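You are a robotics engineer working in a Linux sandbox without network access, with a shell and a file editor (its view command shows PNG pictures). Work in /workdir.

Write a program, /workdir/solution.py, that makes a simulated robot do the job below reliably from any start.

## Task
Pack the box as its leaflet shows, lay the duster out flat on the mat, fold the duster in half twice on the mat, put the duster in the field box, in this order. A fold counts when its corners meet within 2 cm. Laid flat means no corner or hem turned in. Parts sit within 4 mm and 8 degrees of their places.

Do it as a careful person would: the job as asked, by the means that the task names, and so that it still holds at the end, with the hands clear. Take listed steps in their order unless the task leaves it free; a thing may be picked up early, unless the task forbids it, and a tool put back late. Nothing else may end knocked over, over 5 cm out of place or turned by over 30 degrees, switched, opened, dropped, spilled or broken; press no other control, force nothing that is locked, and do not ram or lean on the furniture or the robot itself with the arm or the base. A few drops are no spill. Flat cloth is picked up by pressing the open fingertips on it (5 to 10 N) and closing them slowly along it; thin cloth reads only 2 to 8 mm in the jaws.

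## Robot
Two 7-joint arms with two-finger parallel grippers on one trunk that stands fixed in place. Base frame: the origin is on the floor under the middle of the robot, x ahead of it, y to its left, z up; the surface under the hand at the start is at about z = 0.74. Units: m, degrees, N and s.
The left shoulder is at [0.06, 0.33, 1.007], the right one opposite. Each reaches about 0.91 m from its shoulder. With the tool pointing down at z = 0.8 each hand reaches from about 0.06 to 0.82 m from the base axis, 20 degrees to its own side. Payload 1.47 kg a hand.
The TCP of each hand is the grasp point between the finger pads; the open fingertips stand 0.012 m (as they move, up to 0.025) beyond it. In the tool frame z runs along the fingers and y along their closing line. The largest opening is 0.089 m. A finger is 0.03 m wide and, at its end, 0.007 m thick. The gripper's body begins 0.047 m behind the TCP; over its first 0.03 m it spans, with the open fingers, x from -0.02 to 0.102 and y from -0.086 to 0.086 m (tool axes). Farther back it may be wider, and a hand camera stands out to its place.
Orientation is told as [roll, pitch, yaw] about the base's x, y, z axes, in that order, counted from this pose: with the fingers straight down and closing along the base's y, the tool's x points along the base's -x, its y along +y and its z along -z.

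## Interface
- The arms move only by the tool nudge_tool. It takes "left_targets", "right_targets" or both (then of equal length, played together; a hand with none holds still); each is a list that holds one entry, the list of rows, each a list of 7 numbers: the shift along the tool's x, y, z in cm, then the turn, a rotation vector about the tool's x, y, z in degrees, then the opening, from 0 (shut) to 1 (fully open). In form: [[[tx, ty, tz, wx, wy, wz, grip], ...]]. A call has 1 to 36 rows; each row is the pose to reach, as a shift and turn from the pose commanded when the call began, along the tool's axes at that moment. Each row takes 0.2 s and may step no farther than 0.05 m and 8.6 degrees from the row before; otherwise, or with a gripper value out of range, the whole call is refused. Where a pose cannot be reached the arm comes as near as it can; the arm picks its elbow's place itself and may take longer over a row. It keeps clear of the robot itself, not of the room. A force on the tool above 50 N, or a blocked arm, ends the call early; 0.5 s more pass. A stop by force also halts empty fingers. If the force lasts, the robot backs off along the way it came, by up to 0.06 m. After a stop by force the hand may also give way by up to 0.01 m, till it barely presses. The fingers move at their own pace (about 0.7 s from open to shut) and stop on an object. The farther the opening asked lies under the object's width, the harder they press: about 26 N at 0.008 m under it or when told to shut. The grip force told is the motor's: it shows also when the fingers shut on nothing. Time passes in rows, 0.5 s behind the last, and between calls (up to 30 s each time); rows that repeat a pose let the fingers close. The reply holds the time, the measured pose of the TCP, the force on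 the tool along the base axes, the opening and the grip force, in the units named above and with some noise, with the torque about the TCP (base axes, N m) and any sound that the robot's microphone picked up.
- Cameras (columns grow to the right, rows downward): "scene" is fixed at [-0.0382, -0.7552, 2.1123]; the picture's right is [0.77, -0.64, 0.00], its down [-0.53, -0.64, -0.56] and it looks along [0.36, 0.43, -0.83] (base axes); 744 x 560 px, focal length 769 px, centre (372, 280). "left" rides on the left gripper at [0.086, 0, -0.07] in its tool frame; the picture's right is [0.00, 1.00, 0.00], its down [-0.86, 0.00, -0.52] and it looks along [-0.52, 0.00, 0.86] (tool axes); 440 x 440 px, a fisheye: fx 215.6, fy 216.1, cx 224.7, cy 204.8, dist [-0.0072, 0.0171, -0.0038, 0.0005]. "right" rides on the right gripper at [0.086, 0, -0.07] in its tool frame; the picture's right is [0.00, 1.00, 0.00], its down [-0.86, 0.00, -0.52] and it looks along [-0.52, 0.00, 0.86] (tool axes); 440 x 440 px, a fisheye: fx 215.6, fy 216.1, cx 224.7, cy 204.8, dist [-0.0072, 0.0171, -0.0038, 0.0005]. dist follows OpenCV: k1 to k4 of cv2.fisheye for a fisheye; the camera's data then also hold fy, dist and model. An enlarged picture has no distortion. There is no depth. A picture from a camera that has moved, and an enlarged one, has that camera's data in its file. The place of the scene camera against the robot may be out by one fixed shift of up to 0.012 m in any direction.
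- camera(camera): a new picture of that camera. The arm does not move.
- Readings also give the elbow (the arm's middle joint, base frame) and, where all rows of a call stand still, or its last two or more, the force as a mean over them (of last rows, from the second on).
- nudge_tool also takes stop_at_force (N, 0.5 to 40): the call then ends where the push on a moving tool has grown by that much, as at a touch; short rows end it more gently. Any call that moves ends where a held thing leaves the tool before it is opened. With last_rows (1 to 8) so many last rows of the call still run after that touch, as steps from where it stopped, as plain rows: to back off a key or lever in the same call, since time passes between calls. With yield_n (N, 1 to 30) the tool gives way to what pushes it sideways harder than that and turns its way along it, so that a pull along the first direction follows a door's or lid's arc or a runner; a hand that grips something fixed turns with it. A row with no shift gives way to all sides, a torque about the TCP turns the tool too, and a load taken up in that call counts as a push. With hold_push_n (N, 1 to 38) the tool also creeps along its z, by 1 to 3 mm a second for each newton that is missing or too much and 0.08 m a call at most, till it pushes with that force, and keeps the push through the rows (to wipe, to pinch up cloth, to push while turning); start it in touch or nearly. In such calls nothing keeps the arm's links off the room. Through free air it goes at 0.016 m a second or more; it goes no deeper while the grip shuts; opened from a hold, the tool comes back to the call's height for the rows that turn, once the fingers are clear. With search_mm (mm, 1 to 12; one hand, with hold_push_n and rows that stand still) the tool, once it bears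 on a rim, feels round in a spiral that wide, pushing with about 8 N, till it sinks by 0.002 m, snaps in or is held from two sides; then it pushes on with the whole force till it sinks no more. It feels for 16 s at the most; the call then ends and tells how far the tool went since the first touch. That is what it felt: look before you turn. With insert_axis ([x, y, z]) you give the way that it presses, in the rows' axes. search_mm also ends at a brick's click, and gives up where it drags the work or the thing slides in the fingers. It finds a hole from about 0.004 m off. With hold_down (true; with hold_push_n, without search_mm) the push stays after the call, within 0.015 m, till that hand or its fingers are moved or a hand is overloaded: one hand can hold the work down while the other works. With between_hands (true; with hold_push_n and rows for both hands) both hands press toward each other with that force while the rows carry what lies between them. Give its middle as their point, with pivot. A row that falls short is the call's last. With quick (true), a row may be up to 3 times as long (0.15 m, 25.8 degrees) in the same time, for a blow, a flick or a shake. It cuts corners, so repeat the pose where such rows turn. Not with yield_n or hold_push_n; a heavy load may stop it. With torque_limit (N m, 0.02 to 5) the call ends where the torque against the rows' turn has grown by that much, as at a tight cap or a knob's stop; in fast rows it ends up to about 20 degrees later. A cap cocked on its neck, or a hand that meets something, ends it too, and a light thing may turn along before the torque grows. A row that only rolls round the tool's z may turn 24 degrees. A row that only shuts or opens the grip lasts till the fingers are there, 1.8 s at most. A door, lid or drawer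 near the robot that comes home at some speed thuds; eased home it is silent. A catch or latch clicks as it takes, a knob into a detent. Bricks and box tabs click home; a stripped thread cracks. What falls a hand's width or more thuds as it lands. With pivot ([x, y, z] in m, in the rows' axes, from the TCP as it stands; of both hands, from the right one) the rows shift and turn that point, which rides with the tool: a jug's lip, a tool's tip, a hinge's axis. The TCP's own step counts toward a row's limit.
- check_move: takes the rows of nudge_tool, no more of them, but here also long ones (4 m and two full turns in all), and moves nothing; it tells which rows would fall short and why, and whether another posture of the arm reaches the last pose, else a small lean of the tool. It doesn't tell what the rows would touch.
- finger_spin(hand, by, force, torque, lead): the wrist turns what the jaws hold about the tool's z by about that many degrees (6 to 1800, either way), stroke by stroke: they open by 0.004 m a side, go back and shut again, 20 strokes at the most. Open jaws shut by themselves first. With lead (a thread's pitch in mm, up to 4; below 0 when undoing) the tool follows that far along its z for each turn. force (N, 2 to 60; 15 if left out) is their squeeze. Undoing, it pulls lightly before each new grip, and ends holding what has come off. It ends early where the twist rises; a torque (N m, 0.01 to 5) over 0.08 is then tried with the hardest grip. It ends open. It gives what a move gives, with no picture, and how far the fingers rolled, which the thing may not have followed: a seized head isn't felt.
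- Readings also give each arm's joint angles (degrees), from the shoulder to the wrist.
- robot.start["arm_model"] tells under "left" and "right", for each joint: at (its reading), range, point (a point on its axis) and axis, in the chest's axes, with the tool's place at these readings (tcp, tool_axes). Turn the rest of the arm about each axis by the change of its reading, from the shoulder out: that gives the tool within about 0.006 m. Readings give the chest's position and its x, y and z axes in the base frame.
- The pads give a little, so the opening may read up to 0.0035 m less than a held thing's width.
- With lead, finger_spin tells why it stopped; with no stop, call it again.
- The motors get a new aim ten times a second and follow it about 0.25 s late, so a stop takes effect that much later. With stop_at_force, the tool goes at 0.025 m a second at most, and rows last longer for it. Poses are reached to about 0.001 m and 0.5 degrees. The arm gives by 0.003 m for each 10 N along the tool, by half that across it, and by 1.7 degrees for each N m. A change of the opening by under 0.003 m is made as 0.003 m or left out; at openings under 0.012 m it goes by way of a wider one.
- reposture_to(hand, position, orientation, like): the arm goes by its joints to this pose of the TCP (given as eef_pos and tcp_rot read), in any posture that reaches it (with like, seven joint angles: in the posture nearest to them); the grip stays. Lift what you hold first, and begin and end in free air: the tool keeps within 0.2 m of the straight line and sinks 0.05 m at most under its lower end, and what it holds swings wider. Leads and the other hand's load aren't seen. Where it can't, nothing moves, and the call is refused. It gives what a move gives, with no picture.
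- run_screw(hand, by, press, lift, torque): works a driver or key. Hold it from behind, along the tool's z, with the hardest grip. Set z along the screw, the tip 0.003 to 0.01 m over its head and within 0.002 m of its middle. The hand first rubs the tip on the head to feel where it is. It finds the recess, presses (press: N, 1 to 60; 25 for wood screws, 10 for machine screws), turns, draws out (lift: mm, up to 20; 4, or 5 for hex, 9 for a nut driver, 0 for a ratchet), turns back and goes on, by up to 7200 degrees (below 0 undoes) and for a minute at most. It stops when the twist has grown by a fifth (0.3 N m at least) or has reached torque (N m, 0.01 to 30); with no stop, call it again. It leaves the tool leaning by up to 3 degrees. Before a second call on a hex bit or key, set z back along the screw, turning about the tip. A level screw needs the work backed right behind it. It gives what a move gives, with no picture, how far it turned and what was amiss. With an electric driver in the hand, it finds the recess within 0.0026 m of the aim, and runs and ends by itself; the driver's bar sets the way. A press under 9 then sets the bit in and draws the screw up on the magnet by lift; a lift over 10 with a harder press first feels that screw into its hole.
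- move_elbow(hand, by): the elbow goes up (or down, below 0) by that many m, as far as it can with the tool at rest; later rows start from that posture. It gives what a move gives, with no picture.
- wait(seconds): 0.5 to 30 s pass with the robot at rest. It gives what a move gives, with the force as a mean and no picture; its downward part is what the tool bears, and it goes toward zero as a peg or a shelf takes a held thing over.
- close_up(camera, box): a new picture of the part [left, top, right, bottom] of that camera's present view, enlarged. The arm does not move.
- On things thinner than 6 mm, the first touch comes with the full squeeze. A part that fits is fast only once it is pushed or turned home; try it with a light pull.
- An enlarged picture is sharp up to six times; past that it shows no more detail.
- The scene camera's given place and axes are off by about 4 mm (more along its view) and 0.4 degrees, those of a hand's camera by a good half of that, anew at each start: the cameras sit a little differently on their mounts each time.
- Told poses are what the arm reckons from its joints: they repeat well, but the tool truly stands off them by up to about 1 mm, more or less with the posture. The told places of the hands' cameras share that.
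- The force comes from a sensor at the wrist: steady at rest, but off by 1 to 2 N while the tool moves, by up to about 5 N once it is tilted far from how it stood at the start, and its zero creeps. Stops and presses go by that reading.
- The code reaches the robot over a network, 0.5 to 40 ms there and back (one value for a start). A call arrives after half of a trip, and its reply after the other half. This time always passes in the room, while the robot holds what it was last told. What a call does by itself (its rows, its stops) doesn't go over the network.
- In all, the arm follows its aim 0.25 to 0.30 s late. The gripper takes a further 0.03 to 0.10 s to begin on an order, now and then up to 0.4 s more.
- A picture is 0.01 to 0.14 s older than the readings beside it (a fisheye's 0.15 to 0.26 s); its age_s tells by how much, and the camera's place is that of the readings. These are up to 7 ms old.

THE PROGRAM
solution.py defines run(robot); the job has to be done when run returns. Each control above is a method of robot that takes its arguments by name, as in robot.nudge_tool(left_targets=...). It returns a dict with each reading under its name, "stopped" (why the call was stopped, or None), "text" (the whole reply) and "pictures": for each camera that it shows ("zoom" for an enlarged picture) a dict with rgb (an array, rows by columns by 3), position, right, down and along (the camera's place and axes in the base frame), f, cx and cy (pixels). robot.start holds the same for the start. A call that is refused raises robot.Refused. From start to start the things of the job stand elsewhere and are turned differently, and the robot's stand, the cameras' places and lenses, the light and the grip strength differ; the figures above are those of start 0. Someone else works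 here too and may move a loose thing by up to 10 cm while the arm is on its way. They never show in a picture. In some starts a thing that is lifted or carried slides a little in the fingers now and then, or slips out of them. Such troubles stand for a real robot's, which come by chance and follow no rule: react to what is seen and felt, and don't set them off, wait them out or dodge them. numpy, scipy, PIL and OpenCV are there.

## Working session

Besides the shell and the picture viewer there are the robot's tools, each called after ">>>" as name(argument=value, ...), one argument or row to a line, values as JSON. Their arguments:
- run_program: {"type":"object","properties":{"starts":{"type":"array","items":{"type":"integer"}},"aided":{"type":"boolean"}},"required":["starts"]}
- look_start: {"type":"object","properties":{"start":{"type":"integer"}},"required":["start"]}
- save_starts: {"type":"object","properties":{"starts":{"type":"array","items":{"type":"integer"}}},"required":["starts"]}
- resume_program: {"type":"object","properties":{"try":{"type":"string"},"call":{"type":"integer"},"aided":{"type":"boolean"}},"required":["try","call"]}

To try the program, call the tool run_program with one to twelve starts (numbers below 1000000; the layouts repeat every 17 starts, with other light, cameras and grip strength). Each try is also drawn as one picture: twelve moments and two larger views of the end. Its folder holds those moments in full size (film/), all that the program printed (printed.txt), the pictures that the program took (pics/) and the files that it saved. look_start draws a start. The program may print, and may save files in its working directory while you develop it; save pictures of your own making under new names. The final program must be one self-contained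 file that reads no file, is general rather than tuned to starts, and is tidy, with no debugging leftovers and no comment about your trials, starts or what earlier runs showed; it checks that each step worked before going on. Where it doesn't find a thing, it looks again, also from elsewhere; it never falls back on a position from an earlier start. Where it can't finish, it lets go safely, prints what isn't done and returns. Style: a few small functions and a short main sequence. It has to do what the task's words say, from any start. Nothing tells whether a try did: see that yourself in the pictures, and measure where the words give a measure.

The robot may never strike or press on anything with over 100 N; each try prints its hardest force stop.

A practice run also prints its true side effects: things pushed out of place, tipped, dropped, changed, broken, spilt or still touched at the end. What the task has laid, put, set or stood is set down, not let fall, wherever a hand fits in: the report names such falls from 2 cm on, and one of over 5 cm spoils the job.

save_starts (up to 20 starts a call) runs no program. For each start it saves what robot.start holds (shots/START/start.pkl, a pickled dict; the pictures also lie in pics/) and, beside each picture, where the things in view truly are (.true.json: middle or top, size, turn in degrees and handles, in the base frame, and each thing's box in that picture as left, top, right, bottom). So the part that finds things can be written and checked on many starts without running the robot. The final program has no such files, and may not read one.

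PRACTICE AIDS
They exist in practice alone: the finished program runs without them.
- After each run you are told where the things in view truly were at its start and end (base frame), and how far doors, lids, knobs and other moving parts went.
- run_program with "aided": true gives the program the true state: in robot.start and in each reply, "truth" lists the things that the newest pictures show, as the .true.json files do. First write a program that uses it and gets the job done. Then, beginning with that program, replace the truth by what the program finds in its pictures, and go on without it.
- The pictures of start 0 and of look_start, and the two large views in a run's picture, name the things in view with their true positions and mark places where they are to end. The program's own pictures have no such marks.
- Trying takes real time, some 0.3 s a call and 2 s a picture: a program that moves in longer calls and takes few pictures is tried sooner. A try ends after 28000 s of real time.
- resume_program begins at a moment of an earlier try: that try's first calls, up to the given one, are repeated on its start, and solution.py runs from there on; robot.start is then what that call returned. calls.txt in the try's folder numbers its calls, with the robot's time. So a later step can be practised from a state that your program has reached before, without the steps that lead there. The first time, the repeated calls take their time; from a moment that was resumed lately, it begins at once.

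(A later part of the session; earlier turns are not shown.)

```bash
cd /workdir && wc -l dev/*.py && cat dev/core.py dev/debug.py
```

```text
   151 dev/base.py
   453 dev/cloth.py
   236 dev/cloth1.py
   342 dev/cloth_018.py
   339 dev/cloth_019.py
   396 dev/cloth_020.py
   423 dev/cloth_029.py
   464 dev/cloth_054.py
   174 dev/cloth_lib.py
   226 dev/core.py
    27 dev/dataset.py
    93 dev/debug.py
    17 dev/e1.py
    19 dev/e2.py
    30 dev/e3.py
    23 dev/e4.py
    32 dev/ev_side.py
    49 dev/fake.py
   118 dev/fit.py
    12 dev/flow.py
    10 dev/guard.py
    22 dev/lay.py
    10 dev/main_cloth.py
    11 dev/main_pack.py
   168 dev/models.py
    12 dev/mont.py
     6 dev/off.py
    45 dev/p1.py
   363 dev/pack.py
    15 dev/psum.py
    93 dev/see.py
    14 dev/sheet.py
    10 dev/slip.py
     1 dev/t.py
    25 dev/t_box.py
    16 dev/t_box2.py
    43 dev/t_box3.py
    21 dev/t_box4.py
    30 dev/t_box5.py
    23 dev/t_col.py
    15 dev/t_det.py
    17 dev/t_det2.py
    23 dev/t_glue.py
    19 dev/t_held.py
     9 dev/t_keep.py
     8 dev/t_mat.py
    10 dev/t_mat2.py
    21 dev/t_part.py
    17 dev/t_plan.py
    18 dev/t_rec.py
    10 dev/t_x.py
    10 dev/tile.py
    20 dev/tools.py
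    43 dev/x.py
    52 dev/x1.py
   112 dev/x10.py
   103 dev/x11.py
    24 dev/x12.py
    33 dev/x13.py
    48 dev/x14.py
    36 dev/x15.py
    40 dev/x16.py
    38 dev/x17.py
    42 dev/x18.py
    38 dev/x19.py
    31 dev/x2.py
    41 dev/x20.py
    39 dev/x21.py
    42 dev/x22.py
    10 dev/x23.py
    53 dev/x3.py
    52 dev/x4.py
    70 dev/x5.py
    45 dev/x6.py
    62 dev/x7.py
    67 dev/x8.py
    78 dev/x9.py
  5958 total
import itertools

import numpy as np
import cv2
from scipy import ndimage, optimize
from scipy.spatial.transform import Rotation as Rot

TABLE = 0.74
HANDS = ('left', 'right')
SIDE = {'left': 1, 'right': -1}
OTHER = {'left': 'right', 'right': 'left'}
SHOULDER = {'left': np.array([0.06, 0.33, 1.007]), 'right': np.array([0.06, -0.33, 1.007])}
FULL_OPEN = 0.0887
TOOL_DOWN = np.diag([-1.0, 1.0, -1.0])
LOW = TABLE + 0.024                 # height of the TCP with the shut fingertips on the table
UP = np.array([0, 0, 1, 0, 0, 0, 0.0])


class Trouble(Exception):
    """A step could not be done."""


def note(*words):
    pass


def unit(deg):
    return np.array([np.cos(np.radians(deg)), np.sin(np.radians(deg))])


def bearing(v):
    return float(np.degrees(np.arctan2(v[1], v[0])))


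def wrap(deg, period=360):
    return (deg + period / 2) % period - period / 2


def dist(a, b):
    return float(np.linalg.norm(np.asarray(a) - np.asarray(b)))


def square(centre, half, z=TABLE):
    return [[centre[0] + a * half[0], centre[1] + b * half[1], z] for a in (-1, 0, 1) for b in (-1, 0, 1)]


def retreat(opening):
    """How far the fingertips draw back as they open."""
    return 0.013 * opening ** 3


def orient(yaw, lean=(0, 0)):
    """Tool axes for a yaw and a lean (degrees, the level direction in which the fingers point)."""
    tilt = Rot.from_rotvec([lean[1], -lean[0], 0], degrees=True)
    return (tilt * Rot.from_euler('z', yaw, degrees=True)).as_matrix() @ TOOL_DOWN


def angles(axes):
    """The yaw and the lean of these tool axes."""
    z = axes[:, 2]
    lean = unit(bearing(z)) * np.degrees(np.arccos(np.clip(-z[2], -1, 1)))
    return -bearing((orient(0, lean).T @ axes)[:, 0]), lean


def azimuth(hand, p):
    return bearing(np.asarray(p[:2]) - SHOULDER[hand][:2])


def wrist_span(hand, p, lean=(0, 0)):
    """Distance from the shoulder to the wrist; the arm is straight at 0.649 m."""
    z = orient(0, lean)[:, 2]
    w = np.asarray(p) - 0.247 * z - SHOULDER[hand]
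    return np.hypot(w @ z, np.linalg.norm(w - (w @ z) * z) - 0.076)


def pose(p, yaw, lean=(0, 0), grip=0.0):
    return np.array([*p, yaw, *lean, grip], float)


def reaching(hand, p, yaw, grip=0.0):
    """A pose that leans as much as the arm needs: outward when far away, inward when high and close to the shoulder."""
    out = unit(azimuth(hand, p))
    far = next((a for a in range(0, 80, 2) if wrist_span(hand, p, out * a) < 0.63), 80)
    close = np.clip(200 * (0.38 - dist(p[:2], SHOULDER[hand][:2])), 0, 25) * np.clip((p[2] - 0.8) / 0.15, 0, 1)
    return pose(p, yaw, out * (far or -close), grip)


def wrist_turn(hand, p, yaw):
    """How far the last joint stands from its middle; it ends at about 170 degrees."""
    return abs(yaw - azimuth(hand, p) - 180)


def hull(q):
    """Level corners of the gripper's body and camera at a pose."""
    shape = np.array([[-0.025, 0.088], [0.03, 0.088], [0.105, 0.03], [0.105, -0.03], [0.03, -0.088], [-0.025, -0.088]])
    return q[:2] + shape @ [-unit(q[3]), unit(q[3] + 90)]


class Arms:
    """Moves the hands through poses [x, y, z, yaw, lean x, lean y, grip]; yaw counts whole turns of the wrist."""

    def __init__(self, robot):
        self.robot = robot
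        self.state = robot.start
        self.grip = {h: min(1.0, self.width(h) / FULL_OPEN) for h in HANDS}

    def pos(self, hand):
        return np.array(self.state[hand + '_eef_pos'], float)

    def axes(self, hand):
        return Rot.from_euler('xyz', self.state[hand + '_tcp_rot'], degrees=True).as_matrix() @ TOOL_DOWN

    def force(self, hand):
        return np.array(self.state[hand + '_force'], float)

    def width(self, hand):
        return self.state[hand + '_gripper_width']

    def now(self, hand):
        yaw, lean = angles(self.axes(hand))
        guess = azimuth(hand, self.pos(hand)) + 180 + SIDE[hand] * self.state[hand + '_joint angles'][6]
        return pose(self.pos(hand), guess + wrap(yaw - guess), lean, self.grip[hand])

    def but(self, hand, p=None, yaw=None, lean=None, grip=None):
        """The present pose with some of its parts changed."""
        q = self.now(hand)
        for part, value in ((slice(0, 3), p), (3, yaw), (slice(4, 6), lean), (6, grip)):
            if value is not None:
                q[part] = value
        return q

    def send(self, rows, **options):
        for hand, poses in rows.items():
            p, axes = self.pos(hand), self.axes(hand)
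            options[hand + '_targets'] = [[
                np.r_[axes.T @ (q[:3] - p) * 100,
                      Rot.from_matrix(axes.T @ orient(q[3], q[4:6])).as_rotvec(degrees=True),
                      np.clip(q[6], 0, 1)].tolist() for q in poses]]
            self.grip[hand] = poses[-1][6]
        self.state = self.robot.nudge_tool(**options)
        note('sent', self.state, len(poses))

    def move(self, ways, step=0.045, turn=8.0, **options):
        """Plays lists of waypoints, one list a hand, together. Tells whether all hands arrived."""
        if options.get('quick'):
            step, turn = 2 * step, 2.5 * turn
        rows = {h: [self.now(h)] for h in ways}
        for k in range(max(len(w) for w in ways.values())):
            legs = {h: (rows[h][-1], w[min(k, len(w) - 1)]) for h, w in ways.items()}
            n = max(max(dist(a[:3], b[:3]) / step, np.linalg.norm(a[3:6] - b[3:6]) / turn * 1.05, 1) for a, b in legs.values())
            n = int(np.ceil(n))
            for h, (a, b) in legs.items():
                rows[h] += [a + (b - a) * i / n for i in range(1, n + 1)]
        rows = {h: r[1:] for h, r in rows.items()}
        while True:
            n = min(next((i for i, q in enumerate(r[:36]) if np.linalg.norm(q[3:6] - self.now(h)[3:6]) > 165), 36)
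                    for h, r in rows.items())
            part = {h: r[:n] for h, r in rows.items()}
            rows = {h: r[n:] for h, r in rows.items()}
            self.send(part, **options)
            if self.state['stopped'] or any(dist(self.pos(h), r[-1][:3]) > 0.012 for h, r in part.items()):
                note('short', {h: (self.now(h), r[-1]) for h, r in part.items()})
                return False
            if not any(rows.values()):
                return True

    def aim_camera(self, poses):
        """Goes quickly to these poses and rests there, since a picture is older than the readings."""
        return self.move({h: [q] * 3 for h, q in poses.items()}, quick=True)

    def picture(self, camera):
        reply = self.robot.camera(camera=camera)
        note('picture', reply)
        return reply['pictures'][camera]

    def zoom(self, camera, points):
        """An enlarged picture that just holds these points."""
        cam = lens(self, camera)
        uv = project(cam, np.asarray(points, float))
        size = np.array(cam['rgb'].shape[1::-1])
        lo, hi = np.clip(uv.min(0), 0, size - 20), np.clip(uv.max(0), 20, size)
        reply = self.robot.close_up(camera=camera, box=[int(v) for v in (*lo, *np.maximum(hi, lo + 19))])
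        note('picture', reply)
        return reply['pictures']['zoom']


def lens(arms, camera):
    """The camera's data at the present pose, good enough to aim an enlargement."""
    cam = dict(arms.robot.start['pictures'][camera])
    if camera != 'scene':
        axes = arms.axes(camera)
        cam.update(position=arms.pos(camera) + axes @ [0.086, 0, -0.07], right=axes[:, 1],
                   down=axes @ [-0.855, 0, -0.518], along=axes @ [-0.518, 0, 0.855])
    return cam


def project(pic, points):
    d = np.asarray(points, float) - pic['position']
    x, y, z = d @ pic['right'], d @ pic['down'], d @ pic['along']
    if pic.get('model') == 'fisheye':
        r = np.hypot(x, y) + 1e-12
        t = np.arctan2(r, z)
        scale = t * np.polyval([*pic['dist'][::-1], 1], t * t) / r
    else:
        scale = 1 / np.maximum(z, 1e-3)
    return np.stack([pic['cx'] + pic['f'] * scale * x, pic['cy'] + pic.get('fy', pic['f']) * scale * y], -1)


def sample(pic, points, image=None):
    """The picture's colours at a grid of points in space; black outside the picture."""
    uv = (project(pic, points) - 0.5).astype(np.float32)
    return cv2.remap(pic['rgb'] if image is None else image, uv[..., 0], uv[..., 1], cv2.INTER_LINEAR)


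class Plan:
    """A level grid; rows run along x and columns along y."""

    def __init__(self, centre, half, z=TABLE, res=0.001):
        self.res, self.origin = res, np.asarray(centre[:2]) - half
        n = np.round(2 * np.broadcast_to(half, 2) / res).astype(int)
        x, y = np.meshgrid(*(self.origin[i] + res * np.arange(n[i]) for i in (0, 1)), indexing='ij')
        self.points = np.dstack([x, y, np.full_like(x, z)])

    def xy(self, pixels):
        """Base coordinates of (column, row) pixels."""
        return self.origin + self.res * np.asarray(pixels, float)[..., ::-1]
import time as _time
np.set_printoptions(precision=3, suppress=True, linewidth=250)
_T0 = _time.time()
_LOG = open('log.txt', 'w')
def _things(r):
    t = r.get('truth')
    return [] if t is None else t['things'] if isinstance(t, dict) else t
def _find(r, name):
    return [t for t in _things(r) if t['name'] == name]
_n = [0]
def note(*w):
    if w[0] == 'sent':
        r = w[1]
        extra = [l[:150] for l in r['text'].split('\n') if not l.startswith(('time_s', 'left_', 'right_', 'chest', 'left joints allow', 'right joints allow', 'stops so far'))]
        s = f"  [{_time.time()-_T0:.0f}s sim {r['time_s']}] {w[2]} rows " + ' | '.join(f"{h[0]} {r[h+'_eef_pos']} {r[h+'_tcp_rot']} F {r[h+'_force']} w {r[h+'_gripper_width']} e {np.round(r[h+'_elbow'],2).tolist()} q7 {r[h+'_joint angles'][6]:.0f}" for h in HANDS) + (f'\n  NOTE {extra}' if extra else '')
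    elif w[0] == 'picture':
        d = _find(w[1], 'duster')
        s = "  picture" + (f" TRUTH {d[0]['own_corners']} open {d[0]['lies_open']} top {d[0]['top_z']}" if d else '')
    else:
        s = ' '.join(str(v) for v in w)
    _LOG.write(s + '\n'); _LOG.flush()
def show(name, im):
    _n[0] += 1
    cv2.imwrite(f'dbg{_n[0]:02d}_{name}.png', im[..., ::-1] if im.ndim == 3 else im)
def resumed(robot):
    if 'left' not in (robot.start.get('pictures') or {}):
        pics = {c: robot.camera(camera=c)['pictures'][c] for c in HANDS}
        robot.start['pictures'] = pics
def jaws(arms, h, name, r=0.045):
    A = arms.axes(h); p = arms.pos(h)
    pts = [p + A @ [0, b * r, 0.015 + c * r] for b in (-1, 1) for c in (-1, 1)]
    cam = lens(arms, h); uv = project(cam, np.array([p + A @ [0, 0, 0.015]]))[0]; k = int(r / 0.12 * 216)
    reply = arms.robot.close_up(camera=h, box=[int(np.clip(v, 0, 440)) for v in (uv[0] - k, uv[1] - k, uv[0] + k, uv[1] + k)])
    note('picture', reply)
    show(name + h[0], reply['pictures']['zoom']['rgb'])
def spot(arms, h, p, name, r=0.05):
    pic = arms.zoom(h, [[p[0] + a * r, p[1] + b * r, TABLE] for a in (-1, 1) for b in (-1, 1)])
    show(name + h[0], pic['rgb'])
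def draw(o, marks=(), rect=None):
    im = o.image.copy()
    px = lambda p: tuple(int(v) for v in ((np.asarray(p[:2]) - o.plan.origin) / o.plan.res)[::-1])
    for p in marks:
        cv2.circle(im, px(p), 7, (255, 0, 0), 2)
    if rect is not None:
        for p in rect.corners():
            cv2.circle(im, px(p), 2, (0, 0, 255), -1)
    return im[::-1, ::-1]
def variant(robot, n, salt=0):
    return int(abs(np.asarray(robot.start['pictures']['scene']['position']).sum()) * 1e4 // (1 + 6 * salt)) % n
def layout(robot):
    T = {0: [0.694, 0.086], 1: [0.592, 0.066], 2: [0.619, 0.193], 3: [0.666, 0.005], 4: [0.688, 0.021], 5: [0.691, 0.079], 6: [0.652, 0.01], 7: [0.58, 0.056], 8: [0.673, 0.103], 9: [0.575, 0.004], 10: [0.607, 0.083], 11: [0.612, 0.044], 13: [0.625, 0.031], 14: [0.607, 0.072], 15: [0.614, 0.017], 16: [0.622, 0.074]}
    c = _find(robot.start, 'duster')[0]['centre'][:2]
    return min(T, key=lambda k: dist(T[k], c))
def truth_of(arms):
    return _find(arms.robot.close_up(camera='left', box=[0, 0, 440, 440]), 'duster') or _find(arms.robot.close_up(camera='right', box=[0, 0, 440, 440]), 'duster')
def report(d, o, rect, name):
    C = sorted(rect.corners(), key=lambda c: (c[0] < rect.centre[0], c[1] < rect.centre[1]))
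    show(name, draw(o, rect=rect)[40:640, 60:660])
    T = truth_of(d.arms)
    note('REPORT', name, round(d.arms.state['time_s']), 's share', round(o.area / DUSTER.prod(), 3), 'off', round(1000 * abs(rect.outside(o.rim)).max()), 'gaps', [round(1000 * dist(c, o.nearest(c))) for c in C],
         *(('true', [round(1000 * min(dist(c, t[:2]) for t in T[0]['own_corners'])) - 6 for c in C], T[0]['lies_open'], T[0]['top_z']) if T else ()))
def meet(arms, name, rect=None):
    T = truth_of(arms)
    if T:
        C = np.array(T[0]['own_corners']); D = np.linalg.norm(C[:, None] - C, axis=2) * 1000
        note('STAGE', name, round(arms.state['time_s']), 's', *(() if rect is None else (rect.size.round(3),)), 'd', sorted(int(v) for v in D[np.triu_indices(4, 1)] if v < 200), 'top', T[0]['top_z'], 'open', T[0]['lies_open'])
        note('corners', name, C.tolist())
def side(arms, name, hands=HANDS, box=(125, 110, 325, 310)):
    ims = []
    for h in hands:
        reply = arms.robot.close_up(camera=h, box=list(box))
        ims.append(reply['pictures']['zoom']['rgb'])
    T = _find(reply, 'duster')
    note('SIDE', name, {h: arms.width(h) for h in HANDS}, T and T[0]['own_corners'])
    show(name, np.hstack(ims))
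import pickle as _pickle
_KEPT = []
_LAST = [[]]
_note0 = note
def note(*w):
    if w[0] == 'picture':
        _LAST[0] = _things(w[1])
    _note0(*w)
def keep(name, pic, arms):
    _KEPT.append(dict(name=name, pic={k: v for k, v in pic.items() if not (isinstance(v, np.ndarray) and v.ndim == 2)}, pos=arms.pos('right'), axes=arms.axes('right'), width=arms.width('right'), things=_LAST[0], time=arms.state['time_s']))
    _pickle.dump(_KEPT, open('data.pkl', 'wb'))
def truth_near(kind, place):
    T = [t for t in _LAST[0] if t['name'] == kind.name]
    if not T:
        return None
    c = put(place, [0, 0, kind.size[2] / 2])
    t = min(T, key=lambda t: dist(t['centre'], c))
    return 'true-est', np.round((t['centre'] - c) * 1000, 1).tolist(), 'yaw', 0 if kind.round else round(wrap(t['yaw'] - bearing(place[:, 0]), 180 if kind is PACK else 360), 1), 'tilt', t['tilt']
```

```bash
cd /workdir && cat dev/pack.py
```

```text
# ---------------------------------------------------------------- packing the box

HOVER = 0.93                        # height of the TCP with the fingertips over the tallest part
SLIDE = 0.02                        # how far a part may slide down in the jaws
SUNK = FOAM_TOP - BOX_FLOOR
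BENCH = [(0, 0), (-0.06, 0.17), (-0.06, 0.27)]      # spots on the mat for changing a grip


def hand_place(q):
    """The hand at a pose, as a place whose z runs from the fingertips to the wrist and whose x points away from the camera."""
    return np.r_[np.c_[orient(q[3], q[4:6]) @ TOOL_DOWN, q[:3]], [[0, 0, 0, 1]]]


def tips(width):
    """How far the fingertips stand beyond the TCP."""
    return LOW - TABLE - retreat(width / FULL_OPEN)


def clearance(q, points):
    """The least gap between the hand at a pose and these points."""
    u, v, rise = put(np.linalg.inv(hand_place(q)), points).T
    rise, half = rise + tips(q[6] * FULL_OPEN), q[6] * FULL_OPEN / 2
    fingers = [abs(u) - 0.0175, 0.9 * (abs(v) - half - 0.007 - 0.47 * rise), -rise]
    body = [u - 0.025, -u - 0.105, abs(v) - 0.088, 0.79 * abs(v) - 0.61 * u - 0.088, 0.07 - rise]
    return min(np.max(fingers, 0).min(), np.max(body, 0).min())


class Grip:
    """A hold on a part: the place of the hand in the part's axes, and the width between the jaws."""

    def __init__(self, kind, hand):
        self.kind, self.hand = kind, hand
        self.width = kind.size[int(abs(hand[1, 1]) > 0.7)]
        self.fits = upright(hand) and (kind.round or abs(hand[1, 1]) > 0.7 and (kind is PACK or hand[0, 0] < 0))
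        self.squeeze = 0.005 if kind.round else 0.008

    def pose(self, place, gap=None):
        """The hand's pose with the part at this place, and the jaws shut on it or this much wider."""
        hand = place @ self.hand
        yaw, lean = angles(hand[:3, :3] @ TOOL_DOWN)
        ahead = azimuth('right', hand[:3, 3])
        return pose(hand[:3, 3], ahead + (yaw - ahead) % 360, lean, (self.width + (gap or -self.squeeze)) / FULL_OPEN)

    def place(self, q):
        """Where the part is with the hand at this pose."""
        return hand_place(q) @ np.linalg.inv(self.hand)

    def clearance(self, q, points):
        """The least gap between these points and the hand with its part."""
        local = put(np.linalg.inv(self.place(q)), points) - [0, 0, self.kind.size[2] / 2]
        return min(clearance(q, points), (abs(local) - self.kind.size / 2).max(1).min())


def grip_at(kind, fingertips):
    """The grip with the fingertips at this place in the part's axes."""
    return Grip(kind, moved(fingertips, [0, 0, tips(Grip(kind, fingertips).width)]))


def grips_from_above(kind, place):
    """The grips with the fingers straight down on a standing or a lying part, as (flaw, grip)."""
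    if upright(place):
        for turn, rise in itertools.product(range(0, 360, 10 if kind.round else 90), (0, 0.005, 0.01, 0.015)):
            grip = grip_at(kind, frame(0, 0, turn, kind.hold + rise))
            yield 0.3 * rise + 0.01 * (not grip.fits), grip
    else:
        for turn, along, sink in itertools.product((0, 180), (0, -0.012, 0.012, -0.024), (0.012, 0.004)):
            middle = put(place, [0, 0, 0.45 * kind.size[2] + along])
            fingertips = frame(*middle[:2], bearing(place[:, 2]) + turn, max(middle[2] - sink, TABLE + 0.003))
            yield 0.1 * abs(along) - 0.3 * sink, grip_at(kind, np.linalg.inv(place) @ fingertips)


class Packer:
    def __init__(self, arms, mat):
        self.arms, self.mat, self.error = arms, mat, np.zeros(6)
        self.box, self.loose, self.packed, self.grip = None, [], 0, None
        self.bench = mat + [-0.12, -0.14]

    def slot(self, index):
        return moved(self.box, [FOAM_X, SLOTS[index][1], BOX_FLOOR], [0, 0, -90])

    def obstacles(self, but=None):
        parts = [(kind, place) for kind, place in self.loose if place is not but] + [(SLOTS[i][0], self.slot(i)) for i in range(self.packed)]
        walls = [put(self.box, beads(corners)) for corners, _ in RIM + FOAM]
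        return np.vstack([put(place, kind.skin) for kind, place in parts] + walls)

    def go(self, poses, **options):
        if not self.arms.move({'right': poses}, **options):
            raise Trouble('the hand was stopped on its way')

    # ---- looking

    def view(self, centre, height, yaw=90):
        self.arms.aim_camera({'right': reaching('right', [*(np.asarray(centre[:2]) - 0.05 * unit(yaw)), height], yaw, 1)})

    def look(self, points):
        return remounted(self.arms.zoom('right', points), self.error)

    def locate_box(self):
        """Finds the box, and from two opposite views its exact place and the error of the camera's mount."""
        stages = [(0.006, RIM + FOAM), (0.003, FOAM + HOLES), (0.0015, RIM + FOAM + HOLES), (0.0008, RIM + FOAM + HOLES)]
        for centre in self.mat + [[0, -0.44], [-0.08, -0.55], [-0.08, -0.3]]:
            self.view(centre, 1.14)
            box = find_box(self.look(square(centre, (0.3, 0.24))), centre)
            if box is not None:
                pics = []
                for yaw in (270, 90):
                    self.view(put(box, [FOAM_X, 0, 0]), 0.99, yaw)
                    pics.append(self.arms.zoom('right', square(box[:2, 3], (0.15, 0.14), TABLE + BOX[2])))
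                box, share, error = fit_box(pics, box, stages, calibrate=True)
                note('BOX', box[:2, 3] * 1000, round(bearing(box[:, 0]), 2), round(share, 2), error * [1e3, 1e3, 1e3, 1, 1, 1])  # debug
                if share > 0.3:
                    self.box, self.error = box, self.error if self.packed else error
                    return
        raise Trouble('the field box is not in sight')

    def recognise(self, pic, kind, centre, radius):
        """The parts of this kind whose middle is near this point and which are clear of the foam."""
        to_foam = np.linalg.inv(moved(self.box, [FOAM_X, 0, 0]))

        def allowed(place):
            spine = put(place, np.outer(np.linspace(0, 1, 5), [0, 0, kind.size[2]]))
            return dist(spine[2, :2], centre[:2]) < radius and (abs(put(to_foam, spine)[:, :2]) > [0.035, 0.128]).any(1).all()
        return find_parts(pic, kind, allowed)

    def survey(self):
        """Lists the parts that are not packed yet, looking farther round while some are missing."""
        self.loose = []
        missing = [kind for kind, _ in SLOTS[self.packed:]]
        regions = [(put(self.box, [0.225, -0.01, 0])[:2], 90), (self.bench + [0.05, 0.05], 90), (self.box[:2, 3], 90),
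                   (put(self.box, [0.225, -0.15, 0])[:2], 270), (self.mat + [0.15, -0.2], 270)]
        for centre, yaw in regions:
            self.view(centre - [0.06, 0], 1.14, yaw)
            pic = self.look(square(centre, (0.15, 0.21), 0.82))
            keep('survey', pic, self.arms)  # debug
            for kind in [k for k in (TUBE, GLUE, CHECKER, PACK) if k in missing]:
                found = self.recognise(pic, kind, centre, 0.25)
                note('SURVEY', kind.name, [(round(s, 2), np.round(p[:2, 3] * 1000).tolist(), round(bearing(p[:, 0])), 'up' if upright(p) else 'lying') for s, p in found if s > 0.25])  # debug
                for score, place in found:
                    if score > 0.42 and kind in missing and self.vacant(pic, kind, place):
                        self.loose.append((kind, place))
                        missing.remove(kind)
            if not missing:
                return

    def vacant(self, pic, kind, place):
        """Whether the mark of a part at this place shows where no known part does."""
        pixel = project(pic, put(place, kind.solids[0][0].mean(0)))
        known = self.loose + [(SLOTS[i][0], self.slot(i)) for i in range(self.packed)]
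        outlines = [cv2.convexHull(np.float32(project(pic, put(p, k.solids[0][0] if k is kind else k.corners)))) for k, p in known if k is kind or kind is PACK]
        return all(cv2.pointPolygonTest(outline, tuple(pixel), True) < -2 for outline in outlines)

    def seated(self):
        """Whether the next slot holds its part."""
        kind, place = SLOTS[self.packed][0], self.slot(self.packed)
        q = pose([*place[:2, 3], HOVER + 0.01], bearing(self.box[:, 0]) + 90, grip=0.6)
        if dist(q[:3], self.arms.pos('right')) > 0.02:
            self.arms.aim_camera({'right': q})
        pic = self.look(put(place, prism(0.07, 0.07, SUNK, kind.size[2])))
        keep('placed', pic, self.arms)  # debug
        score = max(resemblance(pic, kind, moved(place, [x, y, 0]), sunk=SUNK) for x in (-0.002, 0, 0.002) for y in (-0.002, 0, 0.002))
        note('SEATED', kind.name, round(score, 2), truth_near(kind, place))  # debug
        return score > 0.6

    # ---- taking

    def grips(self, kind, place):
        """The ways to take a part, as (merit, grip)."""
        others = self.obstacles(but=place)
        others = others[np.linalg.norm(others[:, :2] - place[:2, 3], axis=1) < 0.22]
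        for flaw, grip in grips_from_above(kind, place):
            q = grip.pose(place, 0.012)
            gap, strain = clearance(q, np.vstack([others, [0, 0, 0]])), wrist_turn('right', q, q[3])
            if gap > 0.002 and strain < 166:
                yield (min(gap, 0.012) - flaw - 0.00001 * abs(q[3] - 90) - 0.1 * max(0, hull(q)[:, 0].max() - 0.75)
                       - 0.0003 * max(0, strain - 150)), grip

    def choose(self):
        """The part for the next slot or, if the fingers have no room there, the nearest other part."""
        wanted = [place for kind, place in self.loose if kind is SLOTS[self.packed][0]]
        options = [(merit - 0.02 * (not upright(place)) - 10 * min(dist(place[:2, 3], w[:2, 3]) for w in wanted), kind, place)
                   for kind, place in self.loose if wanted for merit, _ in self.grips(kind, place)]
        if not options:
            raise Trouble('the next part is not in sight or not in reach')
        return max(options, key=lambda option: option[0])[1:]

    def inspect(self, kind, place, q):
        """Corrects a part's place by a close look from above this pose."""
        self.arms.aim_camera({'right': pose([*q[:2], HOVER], q[3], grip=q[6])})
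        pic = self.look(put(place, prism(0.07, 0.07, -0.02 * (not upright(place)), kind.size[2] + 0.02 * (not upright(place)))))
        keep('hover', pic, self.arms)  # debug
        found = self.recognise(pic, kind, put(place, kind.corners.mean(0)), 0.03)
        if not found or found[0][0] < 0.5:
            raise Trouble('the part is not where it was')
        place[:] = refine(pic, kind, found[0][1], (0.002, 0.001))
        note('HOVER', round(found[0][0], 2), np.round(place[:2, 3] * 1000, 1), round(bearing(place[:, 0]), 1), upright(place), truth_near(kind, place))  # debug

    def approach(self, kind, place):
        """Hovers over a part till a close look confirms its place; returns the grip for it."""
        arms = self.arms
        for looks in range(5):
            def here(q):
                return looks > 0 and dist(q[:2], arms.pos('right')[:2]) < 0.015 and abs(q[3] - arms.now('right')[3]) < 25
            _, grip = max(self.grips(kind, place), key=lambda g: g[0] + 0.003 * here(g[1].pose(place)), default=(0, None))
            if grip is None:
                break
            q = grip.pose(place, 0.012)
            note('GRIP', kind.name, grip.fits, q, 'gap', round(clearance(q, self.obstacles(but=place)), 4))  # debug
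            if here(q):
                return grip
            self.inspect(kind, place, q)
        raise Trouble('the fingers have no room')

    def take(self, grip, place):
        q, shut = grip.pose(place, 0.012), grip.pose(place)
        self.go([q + (HOVER - 0.01 - q[2]) * UP, q], step=0.03)
        self.arms.send({'right': [q, shut, shut]})
        self.grip, self.loose = grip, [(k, p) for k, p in self.loose if p is not place]
        self.check_hold()

    def holding(self):
        return self.grip is not None and abs(self.arms.width('right') - self.grip.width) < 0.003

    def check_hold(self):
        if not self.holding():
            raise Trouble('the part is not in the jaws')

    # ---- putting

    def carry(self, goal):
        """Carries the part to a little above this pose, just high enough to clear what stands on the way even if it slides."""
        start, things, goal = self.arms.now('right'), self.obstacles(), goal + (SLIDE + 0.01) * UP
        way = np.linspace(start, goal, 30)
        height = next((z for z in np.arange(max(start[2] + SLIDE, goal[2]), 1.04, 0.005)
                       if all(self.grip.clearance(q + (z - SLIDE - q[2]) * UP, things) > 0.008 for q in way)), 1.04)
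        note('CARRY', round(height, 3))  # debug
        self.go([np.r_[q[:2], height, q[3:6], goal[6]] for q in (start, start, goal)] + [goal] * 3, step=0.04)
        self.check_hold()

    def regauge(self):
        """Sees how the upright part really sits in the jaws."""
        kind, q = self.grip.kind, self.arms.now('right')
        place = self.grip.place(q)
        pic = self.look(put(place, prism(0.06, 0.06, -0.03, kind.size[2])))
        keep('held', pic, self.arms)  # debug
        seen, score = fit_held(pic, kind, place)
        rel = np.linalg.inv(place) @ seen  # debug
        note('HELD', round(score, 2), rel[:3, 3] * 1000, Rot.from_matrix(rel[:3, :3]).as_rotvec(degrees=True), truth_near(kind, seen))  # debug
        if score > 0.6:
            self.grip = Grip(kind, np.linalg.inv(seen) @ hand_place(q))

    def lower(self, q, force):
        """Goes down toward a pose till the part bears on something; returns the way that is left."""
        self.arms.move({'right': [q - 0.004 * UP]}, step=0.005, stop_at_force=force)
        note('DOWN', round(1000 * (self.arms.pos('right')[2] - q[2]), 1), self.arms.force('right'), self.arms.state['right_torque'])  # debug
        return self.arms.pos('right')[2] - q[2]

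    def let_go(self):
        """Opens the jaws a little and draws the fingers out along their length."""
        arms = self.arms
        q, self.grip = arms.but('right', grip=min(1, (arms.width('right') + 0.012) / FULL_OPEN)), None
        back = np.r_[put(hand_place(q), [0, 0, 0.045]), q[3:]]
        arms.send({'right': [q]})
        arms.move({'right': [back] + [pose([*back[:2], max(back[2], HOVER + 0.01)], q[3], grip=q[6])] * 3})

    def insert(self):
        arms, kind = self.arms, self.grip.kind
        self.grip = Grip(kind, frame(0, 0, 180, self.grip.hand[2, 3]))
        self.carry(self.grip.pose(self.slot(self.packed)) + (BOX[2] - BOX_FLOOR) * UP)
        pic = self.look(put(self.slot(self.packed), prism(0.16, 0.12, 0.03, 0.04)))
        keep('slot', pic, arms)  # debug
        box, share, _ = fit_box([pic], self.box, [(reach, RIM + FOAM + HOLES) for reach in (0.003, 0.0015, 0.001)])
        note('SLOT', (put(box, [FOAM_X, SLOTS[self.packed][1], 0]) - self.slot(self.packed)[:3, 3])[:2] * 1000, round(bearing(box[:, 0]), 2), round(share, 2))  # debug
        if share < 0.38:
            raise Trouble('the box is not where it was')
        self.box = box
        self.regauge()
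        q = self.grip.pose(self.slot(self.packed))
        self.go([q + (SUNK + 0.012) * UP, q + (SUNK + 0.006) * UP])
        if self.lower(q, 5) > SUNK - 0.008 and self.holding():
            arms.send({'right': [arms.now('right')] * 3}, hold_push_n=10, search_mm=4)
            note('SEARCH', 1000 * (arms.pos('right') - q[:3]), arms.force('right'), arms.state['right_torque'])  # debug
        if arms.pos('right')[2] - q[2] > SUNK - 0.008:
            raise Trouble('the part does not find its slot')
        self.let_go()

    def set_down(self, place, spots, turns):
        """Puts the part on the mat, tilted as at this place, at the spot and turn that leave room and spare the wrist."""
        grip, things = self.grip, self.obstacles()

        def resting(spot, turn):
            turned = frame(0, 0, turn) @ place
            corners = put(turned, grip.kind.corners)
            return frame(*(self.bench + spot - corners.mean(0)[:2]), 0, TABLE - corners[:, 2].min()) @ turned

        def merit(place):
            q = grip.pose(place, 0.03)
            return min(0.02, grip.clearance(q, things)) - 0.001 * max(0, wrist_turn('right', q, q[3]) - 130)
        place = max((resting(spot, turn) for spot in spots for turn in turns), key=merit)
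        self.carry(grip.pose(place))
        self.lower(grip.pose(place), 2.5)
        self.let_go()
        return place

    def set_aside(self, spots):
        """Puts the part on the mat, turned so that it can be taken as its slot needs it."""
        place = self.grip.place(self.arms.now('right'))
        self.set_down(place, spots, np.arange(-90, 90, 30) - bearing(place[:, 0]))

    def stand_up(self):
        """Lays the lying part on the mat, takes it aslant there and tips it upright."""
        kind, place, heading = self.grip.kind, self.grip.place(self.arms.now('right')), azimuth('right', self.bench) + 90
        place = self.set_down(place, BENCH[:1], [heading - bearing(place[:, 2])])
        self.inspect(kind, place, pose([*self.bench, HOVER], heading, grip=(kind.size[1] + 0.016) / FULL_OPEN))
        tip = put(place, [0, 0, kind.hold - 0.012])
        aslant = moved(frame(*tip[:2], bearing(place[:, 2]), max(tip[2] - 0.003, TABLE + 0.014)), [0, 0, 0], [0, 50, 0])
        self.take(grip_at(kind, np.linalg.inv(place) @ aslant), place)
        self.go([self.grip.pose(place) + 0.07 * UP])
        self.set_down(np.eye(4), BENCH[:1], [heading + 90 - bearing(self.grip.hand[:, 1])])

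    def recover(self):
        """After trouble, frees the hand and sees anew where the box is and what it holds."""
        if self.holding():
            self.set_aside(BENCH)
        else:
            self.let_go()
        self.locate_box()

    def pack(self):
        self.locate_box()
        for attempt in range(24):
            try:
                self.survey()
                kind, place = self.choose()
                self.take(self.approach(kind, place), place)
                if not upright(place):
                    self.stand_up()
                elif kind is not SLOTS[self.packed][0]:
                    self.set_aside(BENCH[1:])
                elif not self.grip.fits:
                    self.set_aside(BENCH)
                else:
                    self.insert()
                    self.packed += self.seated()
            except Trouble as trouble:
                note('TROUBLE', trouble, [(t['name'], t['centre'], t['tilt']) for t in _things(self.arms.robot.camera(camera='right')) if t['name'] in [k.name for k, _ in SLOTS]])  # debug
                if self.arms.state['time_s'] > CAP: return  # debug
                self.recover()
                self.packed += self.seated()
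            if self.packed == len(SLOTS):
                return
        raise Trouble('the box is not packed')


def locate_mat(arms):
    """The middle of the mat, as the left hand's camera sees it."""
    for centre, yaw in (([0.48, 0.07], 270), ([0.48, 0.07], 90), ([0.44, 0.15], 250), ([0.5, 0], 270)):
        arms.aim_camera({'left': reaching('left', [*(centre - 0.05 * unit(yaw)), 1.2], yaw, 1)})
        mat = find_mat(arms.zoom('left', square(centre, (0.32, 0.4))), centre)
        if mat is not None:
            return mat
    raise Trouble('the mat is not in sight')
```

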